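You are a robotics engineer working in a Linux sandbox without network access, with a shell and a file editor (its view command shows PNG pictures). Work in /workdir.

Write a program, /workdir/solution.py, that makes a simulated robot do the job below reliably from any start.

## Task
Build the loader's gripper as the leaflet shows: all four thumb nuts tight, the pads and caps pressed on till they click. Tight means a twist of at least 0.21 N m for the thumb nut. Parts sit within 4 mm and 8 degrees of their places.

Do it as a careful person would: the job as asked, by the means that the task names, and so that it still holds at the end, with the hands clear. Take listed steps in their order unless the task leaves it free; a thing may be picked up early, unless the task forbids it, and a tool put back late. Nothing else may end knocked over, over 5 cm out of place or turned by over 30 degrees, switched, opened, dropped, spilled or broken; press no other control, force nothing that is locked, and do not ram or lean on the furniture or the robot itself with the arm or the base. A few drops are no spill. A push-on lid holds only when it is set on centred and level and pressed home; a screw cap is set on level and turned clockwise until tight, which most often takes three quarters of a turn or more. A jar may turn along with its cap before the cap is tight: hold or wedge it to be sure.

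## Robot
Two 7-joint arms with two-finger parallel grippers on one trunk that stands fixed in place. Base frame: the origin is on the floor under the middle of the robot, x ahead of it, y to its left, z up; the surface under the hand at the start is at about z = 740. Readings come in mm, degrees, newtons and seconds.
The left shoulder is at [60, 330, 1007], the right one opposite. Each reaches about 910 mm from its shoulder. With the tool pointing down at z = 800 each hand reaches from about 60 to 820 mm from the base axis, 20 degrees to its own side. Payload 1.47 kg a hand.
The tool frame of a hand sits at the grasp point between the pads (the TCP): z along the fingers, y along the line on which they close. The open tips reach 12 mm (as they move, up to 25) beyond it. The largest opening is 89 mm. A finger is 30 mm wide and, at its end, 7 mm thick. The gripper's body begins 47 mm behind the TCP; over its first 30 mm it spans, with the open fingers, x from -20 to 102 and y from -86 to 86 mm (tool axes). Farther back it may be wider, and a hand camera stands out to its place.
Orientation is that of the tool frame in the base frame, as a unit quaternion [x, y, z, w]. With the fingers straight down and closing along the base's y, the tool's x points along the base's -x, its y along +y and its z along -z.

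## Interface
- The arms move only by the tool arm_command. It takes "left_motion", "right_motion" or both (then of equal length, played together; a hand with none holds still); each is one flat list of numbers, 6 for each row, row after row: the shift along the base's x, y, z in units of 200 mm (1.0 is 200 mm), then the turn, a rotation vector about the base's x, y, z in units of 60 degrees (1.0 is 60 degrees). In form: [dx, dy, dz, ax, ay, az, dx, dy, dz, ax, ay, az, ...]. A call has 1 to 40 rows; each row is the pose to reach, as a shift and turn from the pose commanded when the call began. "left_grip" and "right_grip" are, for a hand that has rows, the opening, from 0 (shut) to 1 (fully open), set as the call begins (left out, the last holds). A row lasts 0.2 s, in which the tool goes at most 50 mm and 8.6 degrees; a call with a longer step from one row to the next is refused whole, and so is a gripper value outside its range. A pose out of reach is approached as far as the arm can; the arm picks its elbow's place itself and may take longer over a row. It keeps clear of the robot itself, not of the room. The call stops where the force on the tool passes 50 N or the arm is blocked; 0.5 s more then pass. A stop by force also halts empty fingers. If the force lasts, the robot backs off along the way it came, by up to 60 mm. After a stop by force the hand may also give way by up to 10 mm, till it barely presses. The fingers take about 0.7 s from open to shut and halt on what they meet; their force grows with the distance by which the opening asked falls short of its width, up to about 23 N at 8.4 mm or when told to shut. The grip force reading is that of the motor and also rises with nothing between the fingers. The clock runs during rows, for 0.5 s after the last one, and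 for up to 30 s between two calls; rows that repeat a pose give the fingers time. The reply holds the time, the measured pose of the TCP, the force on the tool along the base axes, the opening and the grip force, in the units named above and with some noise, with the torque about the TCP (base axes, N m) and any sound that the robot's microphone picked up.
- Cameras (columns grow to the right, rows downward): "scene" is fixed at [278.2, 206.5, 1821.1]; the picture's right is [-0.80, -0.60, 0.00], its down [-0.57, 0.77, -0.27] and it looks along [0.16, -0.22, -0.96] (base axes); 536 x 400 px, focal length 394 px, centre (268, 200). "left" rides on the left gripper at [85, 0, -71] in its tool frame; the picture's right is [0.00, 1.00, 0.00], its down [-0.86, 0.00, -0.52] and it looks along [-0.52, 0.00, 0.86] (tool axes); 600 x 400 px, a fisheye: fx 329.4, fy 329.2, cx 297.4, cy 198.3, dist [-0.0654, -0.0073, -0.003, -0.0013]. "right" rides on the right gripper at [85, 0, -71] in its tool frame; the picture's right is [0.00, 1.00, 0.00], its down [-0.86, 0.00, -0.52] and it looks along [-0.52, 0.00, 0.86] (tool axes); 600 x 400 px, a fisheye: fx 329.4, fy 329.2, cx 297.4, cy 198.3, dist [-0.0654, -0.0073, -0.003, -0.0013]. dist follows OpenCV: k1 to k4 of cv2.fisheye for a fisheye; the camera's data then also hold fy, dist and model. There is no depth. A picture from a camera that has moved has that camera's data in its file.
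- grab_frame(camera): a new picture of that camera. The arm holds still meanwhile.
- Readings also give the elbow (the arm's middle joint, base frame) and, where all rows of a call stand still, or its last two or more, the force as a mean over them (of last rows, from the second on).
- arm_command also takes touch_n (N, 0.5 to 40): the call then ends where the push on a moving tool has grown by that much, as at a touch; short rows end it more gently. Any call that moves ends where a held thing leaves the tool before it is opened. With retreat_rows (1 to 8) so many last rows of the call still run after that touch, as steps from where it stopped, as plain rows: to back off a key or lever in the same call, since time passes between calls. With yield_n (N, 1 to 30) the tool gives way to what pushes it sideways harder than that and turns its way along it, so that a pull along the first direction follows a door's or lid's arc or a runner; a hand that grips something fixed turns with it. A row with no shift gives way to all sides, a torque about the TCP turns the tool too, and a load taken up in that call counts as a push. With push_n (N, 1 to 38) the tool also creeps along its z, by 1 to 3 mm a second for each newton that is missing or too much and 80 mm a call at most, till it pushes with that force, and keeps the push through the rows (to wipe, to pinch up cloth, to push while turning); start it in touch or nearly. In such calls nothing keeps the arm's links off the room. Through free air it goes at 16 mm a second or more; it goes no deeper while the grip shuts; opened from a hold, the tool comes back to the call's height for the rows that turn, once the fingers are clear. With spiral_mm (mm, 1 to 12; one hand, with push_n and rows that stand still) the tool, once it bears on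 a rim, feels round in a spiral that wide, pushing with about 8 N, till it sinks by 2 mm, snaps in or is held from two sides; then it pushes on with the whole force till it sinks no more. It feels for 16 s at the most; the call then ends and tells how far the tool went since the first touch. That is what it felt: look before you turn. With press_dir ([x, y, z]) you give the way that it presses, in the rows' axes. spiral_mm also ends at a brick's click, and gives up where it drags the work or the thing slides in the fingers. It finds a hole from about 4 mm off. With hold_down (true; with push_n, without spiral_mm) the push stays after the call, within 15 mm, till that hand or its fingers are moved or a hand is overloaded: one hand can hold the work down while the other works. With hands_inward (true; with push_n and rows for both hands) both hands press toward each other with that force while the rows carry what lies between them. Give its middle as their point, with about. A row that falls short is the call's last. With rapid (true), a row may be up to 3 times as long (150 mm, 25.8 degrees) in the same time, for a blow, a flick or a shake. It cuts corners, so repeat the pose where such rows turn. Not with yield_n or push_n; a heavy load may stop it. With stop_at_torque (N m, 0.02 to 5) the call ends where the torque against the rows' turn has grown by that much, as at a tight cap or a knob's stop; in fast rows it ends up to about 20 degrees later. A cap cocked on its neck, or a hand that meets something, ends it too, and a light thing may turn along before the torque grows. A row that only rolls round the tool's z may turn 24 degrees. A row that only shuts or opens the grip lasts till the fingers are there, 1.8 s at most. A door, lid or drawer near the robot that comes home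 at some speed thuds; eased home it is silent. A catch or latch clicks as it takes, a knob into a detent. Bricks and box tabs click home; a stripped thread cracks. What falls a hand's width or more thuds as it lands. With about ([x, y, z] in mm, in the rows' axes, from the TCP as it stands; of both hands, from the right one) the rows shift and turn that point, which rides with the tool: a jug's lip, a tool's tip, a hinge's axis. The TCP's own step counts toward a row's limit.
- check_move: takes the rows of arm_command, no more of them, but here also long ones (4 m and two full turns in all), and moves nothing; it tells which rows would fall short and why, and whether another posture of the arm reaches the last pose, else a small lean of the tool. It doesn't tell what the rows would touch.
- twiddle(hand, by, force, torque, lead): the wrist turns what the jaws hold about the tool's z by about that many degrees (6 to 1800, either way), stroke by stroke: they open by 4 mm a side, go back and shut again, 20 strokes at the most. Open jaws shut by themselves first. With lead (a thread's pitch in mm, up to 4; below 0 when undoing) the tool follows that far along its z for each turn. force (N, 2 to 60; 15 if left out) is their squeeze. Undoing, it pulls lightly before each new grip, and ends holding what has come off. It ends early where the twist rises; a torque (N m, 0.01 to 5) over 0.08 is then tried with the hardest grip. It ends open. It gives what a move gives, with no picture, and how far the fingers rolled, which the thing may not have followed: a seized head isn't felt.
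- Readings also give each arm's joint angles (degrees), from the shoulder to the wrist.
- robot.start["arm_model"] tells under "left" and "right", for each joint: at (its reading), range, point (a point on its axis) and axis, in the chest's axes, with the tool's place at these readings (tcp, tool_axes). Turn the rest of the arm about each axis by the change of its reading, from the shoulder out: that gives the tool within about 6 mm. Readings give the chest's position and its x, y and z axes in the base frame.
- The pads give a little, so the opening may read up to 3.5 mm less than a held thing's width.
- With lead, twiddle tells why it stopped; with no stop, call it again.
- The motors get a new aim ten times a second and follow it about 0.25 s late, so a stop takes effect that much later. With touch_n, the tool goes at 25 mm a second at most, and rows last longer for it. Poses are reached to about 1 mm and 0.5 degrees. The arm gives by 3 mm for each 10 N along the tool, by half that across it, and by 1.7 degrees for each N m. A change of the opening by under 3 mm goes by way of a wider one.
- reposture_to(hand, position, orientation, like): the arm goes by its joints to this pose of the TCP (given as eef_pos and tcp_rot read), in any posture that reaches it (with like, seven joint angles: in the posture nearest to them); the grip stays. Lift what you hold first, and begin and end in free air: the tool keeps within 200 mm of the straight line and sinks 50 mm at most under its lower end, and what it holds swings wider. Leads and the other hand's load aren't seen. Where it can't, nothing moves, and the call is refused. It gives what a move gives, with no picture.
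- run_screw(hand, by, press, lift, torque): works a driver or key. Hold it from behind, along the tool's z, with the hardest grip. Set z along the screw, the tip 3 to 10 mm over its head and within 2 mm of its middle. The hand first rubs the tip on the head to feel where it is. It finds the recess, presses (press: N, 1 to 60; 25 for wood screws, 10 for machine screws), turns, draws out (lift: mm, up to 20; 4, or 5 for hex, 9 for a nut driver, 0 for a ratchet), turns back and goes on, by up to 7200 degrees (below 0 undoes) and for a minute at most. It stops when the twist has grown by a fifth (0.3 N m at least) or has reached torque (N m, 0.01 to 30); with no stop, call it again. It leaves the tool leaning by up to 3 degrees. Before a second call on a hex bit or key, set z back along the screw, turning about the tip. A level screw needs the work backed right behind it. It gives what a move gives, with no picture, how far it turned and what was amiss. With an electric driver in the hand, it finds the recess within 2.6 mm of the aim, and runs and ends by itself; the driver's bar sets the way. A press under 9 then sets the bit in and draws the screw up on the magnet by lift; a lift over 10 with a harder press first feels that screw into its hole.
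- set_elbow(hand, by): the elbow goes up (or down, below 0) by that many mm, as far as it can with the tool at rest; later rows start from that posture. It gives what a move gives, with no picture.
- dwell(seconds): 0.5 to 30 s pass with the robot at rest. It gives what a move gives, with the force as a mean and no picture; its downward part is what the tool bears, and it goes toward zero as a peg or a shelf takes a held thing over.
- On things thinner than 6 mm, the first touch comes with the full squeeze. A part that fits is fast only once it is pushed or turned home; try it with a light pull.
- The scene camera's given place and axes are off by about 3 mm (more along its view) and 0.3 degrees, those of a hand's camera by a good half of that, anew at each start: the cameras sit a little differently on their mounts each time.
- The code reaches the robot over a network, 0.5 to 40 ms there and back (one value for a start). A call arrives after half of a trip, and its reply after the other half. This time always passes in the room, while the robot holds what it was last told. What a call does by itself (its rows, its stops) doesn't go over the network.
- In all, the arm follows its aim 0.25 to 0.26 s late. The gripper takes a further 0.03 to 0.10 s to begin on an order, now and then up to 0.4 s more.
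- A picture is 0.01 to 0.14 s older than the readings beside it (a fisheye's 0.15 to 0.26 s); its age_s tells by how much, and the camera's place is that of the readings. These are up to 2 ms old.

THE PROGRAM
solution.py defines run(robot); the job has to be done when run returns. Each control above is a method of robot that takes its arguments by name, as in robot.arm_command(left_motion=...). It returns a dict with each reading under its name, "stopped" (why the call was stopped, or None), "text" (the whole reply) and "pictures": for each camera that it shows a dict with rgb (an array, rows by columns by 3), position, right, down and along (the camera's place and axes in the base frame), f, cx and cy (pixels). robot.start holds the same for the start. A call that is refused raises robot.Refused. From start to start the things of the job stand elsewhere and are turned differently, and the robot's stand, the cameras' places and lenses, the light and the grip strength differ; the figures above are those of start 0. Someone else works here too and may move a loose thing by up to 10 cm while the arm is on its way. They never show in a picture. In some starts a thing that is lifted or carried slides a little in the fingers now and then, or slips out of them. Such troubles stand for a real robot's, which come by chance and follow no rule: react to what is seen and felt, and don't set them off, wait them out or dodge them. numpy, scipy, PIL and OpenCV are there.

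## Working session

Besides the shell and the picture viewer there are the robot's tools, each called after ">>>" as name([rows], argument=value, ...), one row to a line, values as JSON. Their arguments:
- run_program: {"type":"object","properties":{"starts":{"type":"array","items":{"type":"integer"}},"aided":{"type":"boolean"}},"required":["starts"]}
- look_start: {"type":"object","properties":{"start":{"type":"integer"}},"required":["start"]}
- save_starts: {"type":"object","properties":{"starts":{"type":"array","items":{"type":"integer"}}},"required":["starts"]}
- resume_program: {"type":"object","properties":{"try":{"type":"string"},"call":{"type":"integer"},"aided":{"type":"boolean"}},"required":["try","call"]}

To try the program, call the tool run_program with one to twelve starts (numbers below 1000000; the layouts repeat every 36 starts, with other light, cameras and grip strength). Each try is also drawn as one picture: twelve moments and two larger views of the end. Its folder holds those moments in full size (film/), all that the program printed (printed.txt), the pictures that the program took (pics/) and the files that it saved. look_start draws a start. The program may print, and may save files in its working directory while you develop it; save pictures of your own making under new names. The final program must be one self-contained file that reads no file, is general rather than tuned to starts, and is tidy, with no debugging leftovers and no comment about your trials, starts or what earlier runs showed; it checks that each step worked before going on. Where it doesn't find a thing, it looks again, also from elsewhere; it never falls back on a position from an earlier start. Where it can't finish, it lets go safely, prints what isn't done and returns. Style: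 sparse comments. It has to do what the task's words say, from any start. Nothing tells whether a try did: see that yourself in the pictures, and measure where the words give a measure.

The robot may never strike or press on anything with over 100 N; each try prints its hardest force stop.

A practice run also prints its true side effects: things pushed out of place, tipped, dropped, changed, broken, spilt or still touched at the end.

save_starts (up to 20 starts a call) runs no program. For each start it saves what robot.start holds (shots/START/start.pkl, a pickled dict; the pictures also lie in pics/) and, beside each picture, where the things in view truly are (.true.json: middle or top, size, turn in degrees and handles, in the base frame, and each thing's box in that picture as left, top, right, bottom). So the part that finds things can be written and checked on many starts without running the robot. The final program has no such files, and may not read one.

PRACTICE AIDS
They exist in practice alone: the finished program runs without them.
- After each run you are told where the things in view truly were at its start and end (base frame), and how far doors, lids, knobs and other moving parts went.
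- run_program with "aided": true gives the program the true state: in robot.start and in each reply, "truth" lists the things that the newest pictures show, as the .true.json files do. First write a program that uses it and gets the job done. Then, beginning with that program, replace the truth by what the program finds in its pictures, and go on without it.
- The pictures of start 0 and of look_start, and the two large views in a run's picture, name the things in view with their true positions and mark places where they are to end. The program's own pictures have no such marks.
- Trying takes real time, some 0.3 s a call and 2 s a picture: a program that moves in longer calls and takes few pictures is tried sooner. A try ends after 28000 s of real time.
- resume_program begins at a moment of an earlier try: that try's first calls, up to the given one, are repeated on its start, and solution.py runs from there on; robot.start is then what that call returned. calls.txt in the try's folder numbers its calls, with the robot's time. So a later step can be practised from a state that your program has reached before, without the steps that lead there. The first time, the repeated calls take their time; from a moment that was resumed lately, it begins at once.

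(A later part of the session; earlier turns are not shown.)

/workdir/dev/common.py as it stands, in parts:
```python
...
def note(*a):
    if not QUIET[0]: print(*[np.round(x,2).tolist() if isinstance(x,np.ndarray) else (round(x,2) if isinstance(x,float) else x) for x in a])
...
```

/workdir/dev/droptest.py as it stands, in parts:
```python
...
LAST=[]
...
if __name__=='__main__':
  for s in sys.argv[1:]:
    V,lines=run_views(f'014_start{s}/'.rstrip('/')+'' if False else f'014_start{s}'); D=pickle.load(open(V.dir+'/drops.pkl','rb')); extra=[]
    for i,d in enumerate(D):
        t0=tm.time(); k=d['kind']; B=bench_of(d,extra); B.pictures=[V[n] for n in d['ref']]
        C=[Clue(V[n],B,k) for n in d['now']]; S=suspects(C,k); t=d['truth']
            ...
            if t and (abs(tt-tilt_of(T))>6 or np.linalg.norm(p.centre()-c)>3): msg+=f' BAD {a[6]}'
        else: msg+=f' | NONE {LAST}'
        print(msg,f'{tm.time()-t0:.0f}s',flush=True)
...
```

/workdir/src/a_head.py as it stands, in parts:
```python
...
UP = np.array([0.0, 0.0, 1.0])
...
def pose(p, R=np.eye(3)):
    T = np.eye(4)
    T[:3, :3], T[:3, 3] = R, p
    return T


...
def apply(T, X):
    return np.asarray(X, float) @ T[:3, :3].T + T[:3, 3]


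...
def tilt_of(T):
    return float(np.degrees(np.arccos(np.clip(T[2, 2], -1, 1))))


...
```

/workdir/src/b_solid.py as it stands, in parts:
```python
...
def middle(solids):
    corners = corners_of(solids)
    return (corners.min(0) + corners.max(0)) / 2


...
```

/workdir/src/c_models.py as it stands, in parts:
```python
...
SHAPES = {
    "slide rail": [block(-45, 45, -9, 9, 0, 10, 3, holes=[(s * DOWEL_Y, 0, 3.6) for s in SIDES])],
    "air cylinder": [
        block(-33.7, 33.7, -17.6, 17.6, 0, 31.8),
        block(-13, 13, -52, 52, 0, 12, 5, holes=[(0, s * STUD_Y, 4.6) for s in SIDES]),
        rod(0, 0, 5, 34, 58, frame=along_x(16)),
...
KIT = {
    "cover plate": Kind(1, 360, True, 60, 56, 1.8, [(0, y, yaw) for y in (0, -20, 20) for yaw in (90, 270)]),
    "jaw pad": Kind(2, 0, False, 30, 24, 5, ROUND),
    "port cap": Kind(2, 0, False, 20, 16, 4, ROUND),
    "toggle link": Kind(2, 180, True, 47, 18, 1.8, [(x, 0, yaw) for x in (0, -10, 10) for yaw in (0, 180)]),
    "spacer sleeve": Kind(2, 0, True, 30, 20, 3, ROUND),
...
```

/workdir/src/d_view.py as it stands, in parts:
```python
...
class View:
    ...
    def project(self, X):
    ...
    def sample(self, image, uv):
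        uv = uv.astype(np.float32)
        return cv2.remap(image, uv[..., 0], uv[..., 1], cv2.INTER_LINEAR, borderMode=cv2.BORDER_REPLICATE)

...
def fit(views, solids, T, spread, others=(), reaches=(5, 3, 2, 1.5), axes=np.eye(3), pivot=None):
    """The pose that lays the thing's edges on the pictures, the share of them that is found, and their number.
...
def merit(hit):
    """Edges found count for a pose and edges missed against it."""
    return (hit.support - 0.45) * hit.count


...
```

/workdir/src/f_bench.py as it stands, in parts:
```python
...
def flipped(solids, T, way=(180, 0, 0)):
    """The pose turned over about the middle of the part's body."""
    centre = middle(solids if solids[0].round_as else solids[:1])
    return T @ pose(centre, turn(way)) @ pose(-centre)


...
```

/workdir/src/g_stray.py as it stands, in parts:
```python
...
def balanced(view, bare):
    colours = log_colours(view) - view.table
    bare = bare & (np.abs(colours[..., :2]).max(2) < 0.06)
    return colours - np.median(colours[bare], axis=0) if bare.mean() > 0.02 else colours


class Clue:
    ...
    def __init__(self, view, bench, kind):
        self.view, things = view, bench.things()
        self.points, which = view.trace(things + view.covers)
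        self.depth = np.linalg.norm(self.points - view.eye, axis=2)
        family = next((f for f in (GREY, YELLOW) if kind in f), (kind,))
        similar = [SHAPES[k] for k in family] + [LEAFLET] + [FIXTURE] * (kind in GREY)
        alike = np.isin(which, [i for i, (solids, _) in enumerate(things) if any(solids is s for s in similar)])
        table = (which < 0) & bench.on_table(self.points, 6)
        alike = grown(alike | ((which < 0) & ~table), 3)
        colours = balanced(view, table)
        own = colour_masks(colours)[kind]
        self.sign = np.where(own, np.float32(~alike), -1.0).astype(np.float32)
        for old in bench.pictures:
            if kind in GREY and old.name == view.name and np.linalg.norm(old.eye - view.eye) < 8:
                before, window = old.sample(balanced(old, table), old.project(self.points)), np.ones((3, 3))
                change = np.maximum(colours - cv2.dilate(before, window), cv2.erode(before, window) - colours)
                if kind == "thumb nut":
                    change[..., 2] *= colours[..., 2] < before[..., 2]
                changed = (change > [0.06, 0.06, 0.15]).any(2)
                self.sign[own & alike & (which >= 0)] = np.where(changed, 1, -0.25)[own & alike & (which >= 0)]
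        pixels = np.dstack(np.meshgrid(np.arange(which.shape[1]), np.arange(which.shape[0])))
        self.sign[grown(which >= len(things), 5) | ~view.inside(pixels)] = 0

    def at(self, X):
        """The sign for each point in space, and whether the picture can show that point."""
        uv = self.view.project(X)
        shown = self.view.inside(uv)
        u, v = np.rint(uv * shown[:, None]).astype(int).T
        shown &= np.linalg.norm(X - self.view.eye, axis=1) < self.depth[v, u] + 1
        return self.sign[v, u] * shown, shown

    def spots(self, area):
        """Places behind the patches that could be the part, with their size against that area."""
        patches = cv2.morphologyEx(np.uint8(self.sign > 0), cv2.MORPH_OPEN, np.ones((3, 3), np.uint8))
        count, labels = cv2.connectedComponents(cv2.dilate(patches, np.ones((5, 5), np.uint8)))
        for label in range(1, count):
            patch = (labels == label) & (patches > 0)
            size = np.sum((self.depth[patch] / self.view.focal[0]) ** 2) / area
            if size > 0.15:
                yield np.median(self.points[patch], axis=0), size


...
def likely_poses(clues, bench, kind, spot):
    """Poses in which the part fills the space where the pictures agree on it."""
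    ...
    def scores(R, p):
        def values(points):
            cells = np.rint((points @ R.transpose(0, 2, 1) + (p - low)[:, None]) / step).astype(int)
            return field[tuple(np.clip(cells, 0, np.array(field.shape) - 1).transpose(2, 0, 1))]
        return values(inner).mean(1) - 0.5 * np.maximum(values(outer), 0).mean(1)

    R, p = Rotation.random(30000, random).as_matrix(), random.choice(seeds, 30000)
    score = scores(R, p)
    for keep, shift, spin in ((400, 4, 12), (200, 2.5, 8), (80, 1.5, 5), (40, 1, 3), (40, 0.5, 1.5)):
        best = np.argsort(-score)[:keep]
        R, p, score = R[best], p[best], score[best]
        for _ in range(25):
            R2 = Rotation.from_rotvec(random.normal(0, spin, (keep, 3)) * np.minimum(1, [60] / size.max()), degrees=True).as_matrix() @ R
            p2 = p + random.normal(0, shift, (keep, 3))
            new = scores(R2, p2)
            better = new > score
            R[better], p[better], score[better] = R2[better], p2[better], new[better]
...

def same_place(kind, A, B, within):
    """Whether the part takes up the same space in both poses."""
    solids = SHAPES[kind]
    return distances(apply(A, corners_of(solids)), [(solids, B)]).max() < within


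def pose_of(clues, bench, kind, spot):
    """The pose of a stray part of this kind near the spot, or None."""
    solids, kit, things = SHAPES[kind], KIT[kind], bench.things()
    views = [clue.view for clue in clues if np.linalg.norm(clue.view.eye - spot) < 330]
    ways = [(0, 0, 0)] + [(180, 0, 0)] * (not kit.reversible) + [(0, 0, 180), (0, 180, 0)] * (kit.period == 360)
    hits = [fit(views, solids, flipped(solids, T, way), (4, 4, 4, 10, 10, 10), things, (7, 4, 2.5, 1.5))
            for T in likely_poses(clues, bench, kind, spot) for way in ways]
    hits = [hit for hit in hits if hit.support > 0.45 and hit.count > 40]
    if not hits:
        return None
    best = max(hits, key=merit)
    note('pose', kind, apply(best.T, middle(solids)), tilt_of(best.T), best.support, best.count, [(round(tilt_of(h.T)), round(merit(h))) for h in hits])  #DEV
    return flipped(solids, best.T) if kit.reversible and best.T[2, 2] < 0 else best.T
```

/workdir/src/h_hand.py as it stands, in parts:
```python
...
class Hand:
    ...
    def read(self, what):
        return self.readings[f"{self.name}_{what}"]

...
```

View /workdir/v/a.png

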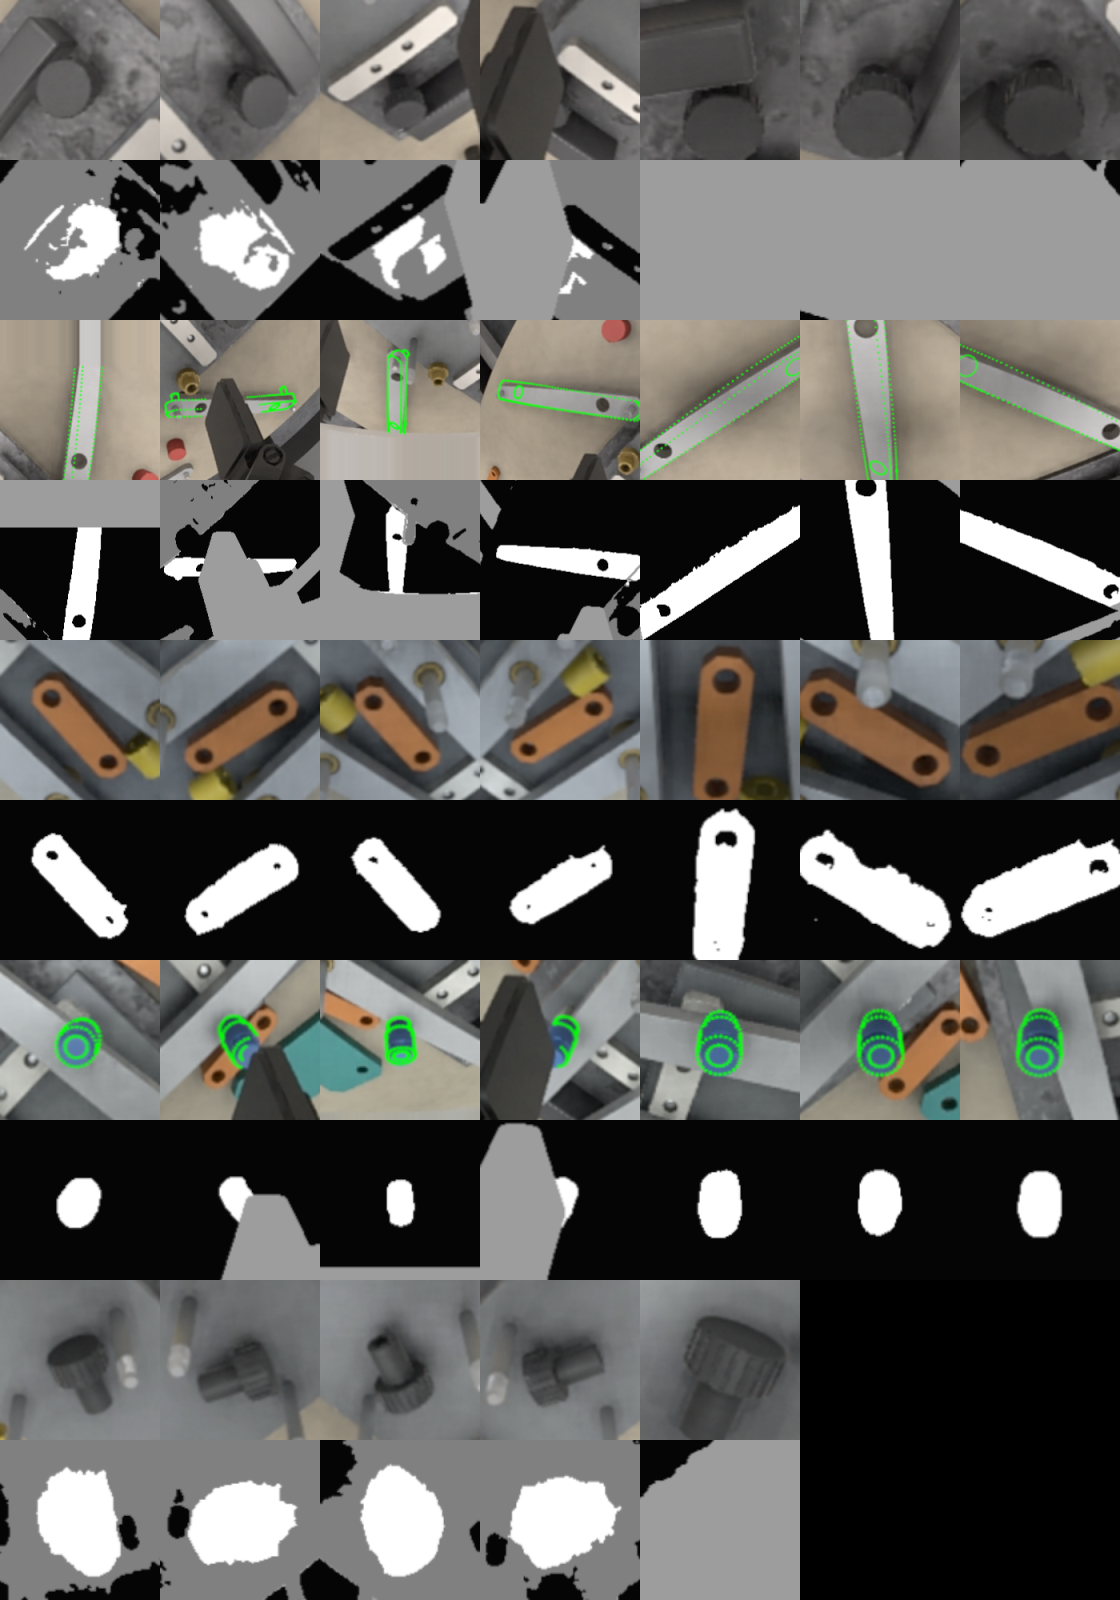

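```bash
cd /workdir && python3 - <<'E'
p='src/g_stray.py'; s=open(p).read()
a=s.index('                before, window ='); b=s.index('        pixels = np.dstack')
s=s[:a]+'''                before, window = old.sample(balanced(old, table), old.project(self.points))[..., 2], np.ones((3, 3))
                lighter, darker = colours[..., 2] - cv2.dilate(before, window), cv2.erode(before, window) - colours[..., 2]
                change, open_ = darker if kind == "thumb nut" else lighter, own & alike & (which >= 0)
                strong = max(0.15, 0.55 * cv2.medianBlur(change * open_, 5).max()) if kind == "thumb nut" else 0.15
                self.sign[open_] = np.select([change > strong, np.maximum(lighter, darker) > 0.1], [1, 0.1], -0.25)[open_]
'''+s[b:]
s=s.replace("np.uint8(self.sign > 0), cv2.MORPH_OPEN","np.uint8(self.sign > 0.5), cv2.MORPH_OPEN")
a=s.index('    for keep, shift, spin in'); b=s.index('def same_place(')
s=s[:a]+'''    for keep, shift, spin in ((1000, 4, 10), (500, 2, 5), (300, 1, 2)):
        best = np.argsort(-score)[:keep]
        R, p, score = R[best], p[best], score[best]
        for _ in range(20):
            turns = random.normal(0, spin, (keep, 3)) * np.minimum(1, 60 / np.roll([size, np.roll(size, 1)], 1, 1).max(0))
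            R2, p2 = R @ Rotation.from_rotvec(turns, degrees=True).as_matrix(), p + random.normal(0, shift, (keep, 3))
            new = scores(R2, p2)
            better = new > score
            R[better], p[better], score[better] = R2[better], p2[better], new[better]
    note('likely', kind, float(score.max()))  #DEV
    return distinct(kind, [pose(p[i], R[i]) @ pose(-centre) for i in np.argsort(-score) if score[i] > 0.1], 40)


def distinct(kind, poses, most):
    kept = []
    for T in poses:
        if len(kept) < most and not any(same_place(kind, T, M, 2) for M in kept):
            kept.append(T)
    return kept


'''+s[b:]
a=s.index('def pose_of(')
s=s[:a]+'''def pose_of(clues, bench, kind, spot):
    """The pose of a stray part of this kind near the spot, or None."""
    solids, kit, things = SHAPES[kind], KIT[kind], bench.things()
    views = sorted((clue.view for clue in clues if clue.at((spot + 12 * UP)[None])[1][0]), key=lambda v: np.linalg.norm(v.eye - spot))[:7]
    long = np.eye(3)[np.ptp(solids[0].corners, axis=0).argmax()]
    ways = [long * angle for angle in range(0, 360, 45)] if kit.period else [(0, 0, 0), (180, 0, 0)]

    def ranked(starts, others, reaches):
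        return sorted((fit(views, solids, T, (5, 5, 5, 15, 15, 15), others, reaches) for T in starts), key=merit, reverse=True)

    hits = ranked(likely_poses(clues, bench, kind, spot), (), (12, 7, 3))
    for _ in range(2):
        starts = [flipped(solids, T, way) for T in distinct(kind, [hit.T for hit in hits], 2 if kit.period else 6) for way in ways]
        hits = ranked(starts + [flipped(solids, T, (0, 0, 180)) for T in starts if kit.period == 360], things, (9, 5, 3, 2, 1.5))
    note('pose', kind, apply(hits[0].T, middle(solids)), tilt_of(hits[0].T), hits[0].support, hits[0].count, [(round(tilt_of(h.T)), round(merit(h))) for h in hits[:8]]) if hits else 0  #DEV
    if not hits or hits[0].support < 0.52 or hits[0].count < 60:
        return None
    return flipped(solids, hits[0].T) if kit.reversible and hits[0].T[2, 2] < 0 else hits[0].T
'''
open(p,'w').write(s)
p='dev/droptest.py'; s=open(p).read()
s=s.replace("  for s in sys.argv[1:]:\n","  for s in sys.argv[1:]:\n    s,_,only=s.partition('.')\n")
s=s.replace("        t0=tm.time(); k=d['kind'];","        if only and i!=int(only): continue\n        t0=tm.time(); k=d['kind'];")
s=s.replace("B.pictures=[V[n] for n in d['ref']]","B.pictures=[V[n] for n in d['ref']]")
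s=s.replace("else: msg+=f' | NONE {LAST}'","else: msg+=f' | NONE {[x[2:] for x in LAST]}'.replace('np.float64','')[:150]")
open(p,'w').write(s)
E
cd dev; export OMP_NUM_THREADS=1; (python3 droptest.py 10.1 10.5 10.7 2.5 7.8 13.6 > /tmp/o1.txt 2>&1 &  python3 droptest.py 11.3 2.3 5.4 7.5 3.6 9.2 > /tmp/o2.txt 2>&1; wait); cat /tmp/o1.txt /tmp/o2.txt
```

```text
10.1 nut   n=1 rank=0 true z26 t0 | NONE [(0.38174399733543396,), (array([ 553.19985232, -142.89630664,  754.3295506 ]), 91.56291374574687, 0.2873579263687134, 671, [(92, -109), (85,  31s
10.5 nut   n=2 rank=None | z46 t89 err -1.0 sc 0.55 sup 0.76/510 22s
10.7 lever n=1 rank=0 true z19 t3 | z18 t3 err 0.7 sc 0.65 sup 0.84/1589 59s
2.5 sleev n=1 rank=0 true z42 t90 | z42 t90 err 0.6 sc 0.83 sup 0.62/588 28s
7.8 cap   n=4 rank=1 true z67 t0 | z67 t0 err 0.5 sc 0.80 sup 0.79/612 22s
13.6 nut   n=2 rank=None | z18 t1 err -1.0 sc 0.66 sup 0.95/392 16s
11.3 lever n=1 rank=0 true z43 t17 | z42 t17 err 1.0 sc 0.58 sup 0.85/1667 63s
2.3 link  n=1 rank=0 true z38 t0 | z38 t1 err 0.9 sc 0.73 sup 0.91/977 38s
5.4 nut   n=5 rank=None | z46 t89 err -1.0 sc 0.54 sup 0.65/618 20s
7.5 nut   n=1 rank=None | NONE [(0.5943847894668579,), (array([556.67843595,  19.79054408, 783.103915  ]), 80.05283484327578, 0.34988850355148315, 519, [(80, -52), (76, -52) 25s
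3.6 nut   n=1 rank=None | z21 t73 err -1.0 sc 0.47 sup 0.63/649 31s
9.2 nut   n=1 rank=None | z27 t180 err -1.0 sc 0.45 sup 0.69/845 26s
```

```bash
cd /workdir; ls; ls src dev; wc -l src/*
```

```text
dev
old
pics
runs
shots
solution.py
src
start0
v
dev:
base0.py
build.sh
cam.py
common.py
crop.py
devlog.py
droptest.py
e1.py
e2.py
e3.py
fitdims.py
fitround.py
fix0.pkl
kin.py
list.py
plantest.py
resume.sh
seats.py
sheet.py
sheetdt.py
slides.py
t.py
t2.py
x1.py
x2.py
x3.py
x4.py
x5.py

src:
a_head.py
b_solid.py
c_models.py
d_view.py
e_find.py
f_bench.py
g_stray.py
h_hand.py
i_mover.py
j_grips.py
k_lookout.py
l_job.py
   84 src/a_head.py
  157 src/b_solid.py
   85 src/c_models.py
  176 src/d_view.py
  138 src/e_find.py
  178 src/f_bench.py
  149 src/g_stray.py
  188 src/h_hand.py
  136 src/i_mover.py
  205 src/j_grips.py
  102 src/k_lookout.py
  339 src/l_job.py
 1937 total
```

```bash
cd /workdir; cat src/a_head.py src/b_solid.py src/c_models.py
```

```text
import time
from collections import namedtuple
from functools import lru_cache
from itertools import product

import cv2
import numpy as np
from scipy.ndimage import gaussian_filter
from scipy.spatial.transform import Rotation

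TABLE = 740.0
UP = np.array([0.0, 0.0, 1.0])
DOWN = np.diag([-1.0, 1.0, -1.0])


# ---------------------------------------------------------------- poses

def turn(vector):
    return cv2.Rodrigues(np.radians(np.asarray(vector, float)))[0]


def turn_vector(R):
    return Rotation.from_matrix(R).as_rotvec(degrees=True)


def pose(p, R=np.eye(3)):
    T = np.eye(4)
    T[:3, :3], T[:3, 3] = R, p
    return T


def flat(x, y, z=0.0, yaw=0.0):
    return pose([x, y, z], turn([0, 0, yaw]))


def inverse(T):
    return pose(-T[:3, :3].T @ T[:3, 3], T[:3, :3].T)


def apply(T, X):
    return np.asarray(X, float) @ T[:3, :3].T + T[:3, 3]


def shifted(T, by):
    return pose(T[:3, 3] + by, T[:3, :3])


def raised(T, by):
    return shifted(T, UP * by)


def offset(A, B):
    """The shift and turn, in the base's axes, that take pose A to pose B."""
    return np.r_[B[:3, 3] - A[:3, 3], turn_vector(B[:3, :3] @ A[:3, :3].T)]


def angle_between(A, B):
    return float(np.degrees(np.arccos(np.clip((np.sum(A[:3, :3] * B[:3, :3]) - 1) / 2, -1, 1))))


def unit(v):
    return v / (np.linalg.norm(v, axis=-1, keepdims=True) + 1e-12)


def turning(a, b):
    """The shortest turn that takes direction a to direction b."""
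    axis = np.cross(a, b)
    return unit(axis) * np.degrees(np.arctan2(np.linalg.norm(axis), a @ b))


def heading(v):
    return float(np.degrees(np.arctan2(v[1], v[0])))


def wrap(angle, period=360.0):
    return (angle + period / 2) % period - period / 2


def tilt_of(T):
    return float(np.degrees(np.arccos(np.clip(T[2, 2], -1, 1))))


def apart(a, b):
    return float(np.hypot(a[0] - b[0], a[1] - b[1]))


# ---------------------------------------------------------------- shapes

def circle(x, y, r, n):
    a = np.arange(n) * 2 * np.pi / n
    return np.c_[x + r * np.cos(a), y + r * np.sin(a)]


class Solid:
    """A convex prism along z of its own frame, with the edges that a camera can see of it."""

    def __init__(self, outline, z0, z1, holes=(), round_as=None, frame=np.eye(4), socket=0.0):
        self.outline, self.z0, self.z1 = np.array(outline, float), z0, z1
        self.round_as, self.frame = round_as, frame
        side = np.roll(self.outline, -1, axis=0) - self.outline
        self.sides = unit(np.c_[side[:, 1], -side[:, 0]])
        self.normals = np.vstack([np.c_[self.sides, np.zeros(len(side))], UP, -UP])
        self.offsets = np.r_[(self.sides * self.outline).sum(1), z1, -z0]
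        corners = [np.c_[self.outline, np.full(len(side), z)] for z in (z0, z1)]
        self.corners = apply(frame, np.vstack(corners))
        rims = [self.ring(*h) for h in holes]
        if round_as:
            rim = self.ring(*round_as)
        else:
            rim = np.vstack([self.line(a, d) for a, d in zip(self.outline, side)])
        loops = [(r, z) for r in rims + [rim] for z in (z0, z1)] + ([(self.ring(0, 0, socket), z0)] if socket else [])
        self.points = np.vstack([np.c_[r[:, :2], np.full(len(r), z)] for r, z in loops])
        self.tangents = np.vstack([np.c_[r[:, 2:], np.zeros(len(r))] for r, z in loops])

    @staticmethod
    def ring(x, y, r):
        c = circle(0, 0, 1, int(12 + 2.01 * r))
        return np.c_[c * r + [x, y], -c[:, 1], c[:, 0]]

    @staticmethod
    def line(a, d):
        length = np.linalg.norm(d)
        n = int(1.37 + length / (2.5 + length / 80))
        return np.c_[a + np.outer((np.arange(n) + 0.5) / n, d), np.tile(d / length, (n, 1))]

    def edges(self, eye):
        eye = apply(inverse(self.frame), eye)
        if self.round_as:
            x, y, r = self.round_as
            half = np.arccos(min(1.0, r / max(apart(eye, (x, y)), 1e-6)))
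            a = np.arctan2(eye[1] - y, eye[0] - x) + np.array([half, -half])
            grazing = np.c_[x + r * np.cos(a), y + r * np.sin(a)]
        else:
            front = ((eye[:2] - self.outline) * self.sides).sum(1) > 0
            grazing = self.outline[front != np.roll(front, 1)]
        n = int(1.37 + (self.z1 - self.z0) / 2.5)
        z = self.z0 + (np.arange(n) + 0.5) / n * (self.z1 - self.z0)
        walls = np.c_[np.repeat(grazing, n, axis=0), np.tile(z, len(grazing))]
        tangents = np.vstack([self.tangents, np.tile(UP, (len(walls), 1))])
        return apply(self.frame, np.vstack([self.points, walls])), tangents @ self.frame[:3, :3].T

    def crossing(self, A, B, grow=0.0):
        """How far along the way from A to B the solid begins (0 to 1); inf where the way misses it."""
        back = inverse(self.frame)
        A, B = apply(back, A), apply(back, B)
        rate = (B - A) @ self.normals.T + 1e-9
        t = (self.offsets + grow - A @ self.normals.T) / rate
        enter = np.maximum(np.where(rate < 0, t, 0).max(-1), 0)
        return np.where(enter < np.minimum(np.where(rate > 0, t, 1).min(-1), 1), enter, np.inf)

    def distance(self, X):
        return (apply(inverse(self.frame), X) @ self.normals.T - self.offsets).max(-1)


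def rod(x, y, r, z0, z1, bore=0.0, **more):
    return Solid(circle(x, y, r, 16), z0, z1, [(x, y, bore)] if bore else [], (x, y, r), **more)


def block(x0, x1, y0, y1, z0, z1, cut=0.0, **more):
    if cut:
        outline = [(x0 + cut, y0), (x1 - cut, y0), (x1, y0 + cut), (x1, y1 - cut),
                   (x1 - cut, y1), (x0 + cut, y1), (x0, y1 - cut), (x0, y0 + cut)]
    else:
        outline = [(x0, y0), (x1, y0), (x1, y1), (x0, y1)]
    return Solid(outline, z0, z1, **more)


def along_x(z):
    return pose([0, 0, z], turn([0, 90, 0]))


def corners_of(solids):
    return np.vstack([s.corners for s in solids])


def middle(solids):
    corners = corners_of(solids)
    return (corners.min(0) + corners.max(0)) / 2


def skin(solids, spacing=5.0):
    """Points along all edges and over the end faces of these solids."""
    points = []
    for solid in solids:
        n = len(solid.outline)
        for ring in (solid.corners[:n], solid.corners[n:]):
            lines = list(zip(ring, np.roll(ring, 1, axis=0)))
            if n == 4:
                lines += [(ring[0] + f * (ring[3] - ring[0]), ring[1] + f * (ring[2] - ring[1])) for f in (0.25, 0.5, 0.75)]
            points += [np.linspace(a, b, int(np.linalg.norm(b - a) / spacing) + 1, endpoint=False) for a, b in lines]
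        points += [np.linspace(a, b, int(np.linalg.norm(b - a) / spacing / 2) + 2)[1:-1]
                   for a, b in zip(solid.corners[:n], solid.corners[n:])]
    return np.vstack(points)


def distances(X, things, enough=25.0):
    """Each point's distance from these things, as far as it is under `enough`."""
    low, high, out = X.min(0) - enough, X.max(0) + enough, np.full(len(X), float(enough))
    for solids, T in things:
        for solid in solids:
            corners = apply(T, solid.corners)
            a, b = corners.min(0), corners.max(0)
            if (a < high).all() and (b > low).all():
                near = np.flatnonzero(((X > a - enough) & (X < b + enough)).all(1))
                out[near] = np.minimum(out[near], solid.distance(apply(inverse(T), X[near])))
    return out


def gap(X, things, enough=25.0):
    return float(distances(X, things, enough).min())


class Relief:
    """How high things stand over each point of the table, with a margin all round."""

    LOW, STEP, SKY = np.array([0.0, -810.0]), 3.0, 2000.0

    def __init__(self, things, margin=12.0):
        heights = np.full((360, 540), TABLE, np.float32)
        self.heights = heights
        for solids, T in things:
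            for solid in solids:
                corners = apply(T, solid.corners)
                (a, b), (c, d) = self.cells(corners.min(0) - 3), self.cells(corners.max(0) + 3) + 1
                xy = np.dstack(np.mgrid[a:c, b:d]) * self.STEP + self.LOW
                ends = (apply(inverse(T), np.dstack([xy, np.full(xy.shape[:2], z)])) for z in (self.SKY, TABLE))
                share = np.minimum(solid.crossing(*ends, 1.0), 1)
                heights[a:c, b:d] = np.maximum(heights[a:c, b:d], self.SKY - share * (self.SKY - TABLE))
        self.heights = cv2.dilate(heights, disc(margin / self.STEP)) + margin

    def cells(self, X):
        return np.clip(np.rint((X[..., :2] - self.LOW) / self.STEP).astype(int), 0, np.array(self.heights.shape) - 1)

    def lift(self, X, least):
        """How far these points have to rise to clear everything and be `least` over the table."""
        return float((np.maximum(self.heights[tuple(self.cells(X).T)], TABLE + least) - X[:, 2]).max())


def disc(radius):
    size = 2 * int(round(radius)) + 1
    return cv2.getStructuringElement(cv2.MORPH_ELLIPSE, (size, size))


# ---------------------------------------------------------------- the kit (mm, each in its own frame, foot at z = 0)

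SIDES = (1, -1)
PLATE = 32.0
STUD_X, STUD_Y, STUD_TOP = -135.0, 40.0, 54.0
POST_Y, POST_TOP = 36.0, 93.0
DOWEL_X, DOWEL_Y, DOWEL_TOP = 74.0, 12.0, 39.0
LINK = 44.4

FIXTURE = [
    block(-195, 185, -70, 70, 0, 7),
    block(-179, 87, -55, 55, 22, PLATE),
    block(140, 162, -39.5, 39.5, 7, 40.5),
    rod(0, 0, 33, -192, -180, frame=along_x(43)),
    *(rod(0, s * POST_Y, 4, PLATE, POST_TOP) for s in SIDES),
    *(rod(STUD_X, s * STUD_Y, 4, PLATE, STUD_TOP) for s in SIDES),
    *(rod(DOWEL_X, s * DOWEL_Y, 2.8, PLATE, DOWEL_TOP) for s in SIDES),
]

# each part's first solid is the body that the fingers take
SHAPES = {
    "slide rail": [block(-45, 45, -9, 9, 0, 10, 3, holes=[(s * DOWEL_Y, 0, 3.6) for s in SIDES])],
    "air cylinder": [
        block(-33.7, 33.7, -17.6, 17.6, 0, 31.8),
        block(-13, 13, -52, 52, 0, 12, 5, holes=[(0, s * STUD_Y, 4.6) for s in SIDES]),
        rod(0, 0, 5, 34, 58, frame=along_x(16)),
        block(58, 75.6, -21.8, 21.8, 6, 22.3),
        *(rod(s * 22, 0, 3.9, 32, 41.2) for s in SIDES),
        *(rod(67, s * 13, 4, 22, 37.5) for s in SIDES),
    ],
    "thumb nut": [rod(0, 0, 14, 22.8, 35.4), rod(0, 0, 7.5, 0, 22.8, socket=4.3)],
    "flanged bush": [rod(0, 0, 10.55, 0, 10.1), rod(0, 0, 6.8, 10.1, 22, 4.6)],
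    "finger lever": [
        Solid([(-43, -6), (-37, -12), (20, -12), (156.5, -8.8), (162, -3.3), (162, 3.3), (156.5, 8.8),
               (20, 12), (-37, 12), (-43, 6)], 0, 12, [(0, 0, 7.6)]),
        rod(-32, 0, 4, 12, 29.4),
        rod(150, 0, 4, 12, 23.5),
    ],
    "toggle link": [block(-31.1, 31.1, -9, 9, 0, 12, 5, holes=[(s * LINK / 2, 0, 4.6) for s in SIDES])],
    "spacer sleeve": [rod(0, 0, 9.45, 0, 18, 4.9)],
    "cover plate": [block(-28, 28, -52, 52, 0, 10, 8, holes=[(14, s * POST_Y, 4.6) for s in SIDES])],
    "port cap": [rod(0, 0, 7.85, 0, 16.7, socket=4.3), rod(0, 0, 6.5, 16.7, 25.1)],
    "jaw pad": [rod(0, 0, 11.45, 0, 22, socket=4.3)],
}

# period: the turn that maps it onto itself (0: round); reversible: either face may be up;
# steady: the tilt from which it still settles upright; width: between the jaws;
# tips: the fingers' height above its foot; grips: (x, y, yaw)
Kind = namedtuple("Kind", "count period reversible steady width tips grips")
ROUND = [(0, 0, yaw) for yaw in range(0, 360, 15)]
KIT = {
    "cover plate": Kind(1, 360, True, 60, 56, 1.8, [(0, y, yaw) for y in (0, -20, 20) for yaw in (90, 270)]),
    "jaw pad": Kind(2, 0, False, 30, 24, 5, ROUND),
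    "port cap": Kind(2, 0, False, 20, 16, 4, ROUND),
    "toggle link": Kind(2, 180, True, 47, 18, 1.8, [(x, 0, yaw) for x in (0, -10, 10) for yaw in (0, 180)]),
    "spacer sleeve": Kind(2, 0, True, 30, 20, 3, ROUND),
    "flanged bush": Kind(2, 0, False, 35, 22, 1.8, ROUND),
    "finger lever": Kind(2, 360, False, 50, 23.5, 1.8, [(x, 0, yaw) for x in (45, 30, 65, 85) for yaw in (0, 180)]),
    "air cylinder": Kind(1, 360, False, 40, 36, 14, [(x, 0, yaw) for x in (10, -5) for yaw in (0, 180)]),
    "slide rail": Kind(1, 180, True, 50, 18, 1.8, [(x, 0, yaw) for x in (0, -20, 20) for yaw in (0, 180)]),
    "thumb nut": Kind(4, 0, False, 8, 28, 23, ROUND),
}

LEAFLET = [Solid([(0, 0), (200, 0), (152, 253)], -215, 215, frame=pose([0, 0, 0], turn([90, 0, 0])))]
WALLS = [block(-900, -560, -900, 900, -100, 900), block(575, 900, -900, 900, -100, 900)]
TABLE_TOP = block(-565, 545, -260, 460, -900, 900)


def tip_reach(opening):
    return float(np.sqrt(55.0 ** 2 - ((opening - 18) / 2) ** 2)) - 29.7


def hand_solids(opening):
    tip, half = tip_reach(opening), opening / 2
    solids = [block(-20, 20, -half - 42, half + 42, -77, -47), block(-42, 42, -52, 52, -200, -77)]
    for depth0, depth1, wide, thick in ((0, 19, 15, 7.5), (19, 37, 15, 12), (37, 50, 17, 22), (50, 75, 19, 36)):
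        for y0, y1 in ((half, half + thick), (-half - thick, -half)):
            solids.append(block(-wide, wide, y0, y1, tip - depth1, tip - depth0))
    return solids


CAMERA_BODY = block(20, 104, -24, 24, -130, -48)
CAMERA = pose([85, 0, -71.2], turn([0, 0, 90]) @ turn([-31.14, 0, 0]))
```

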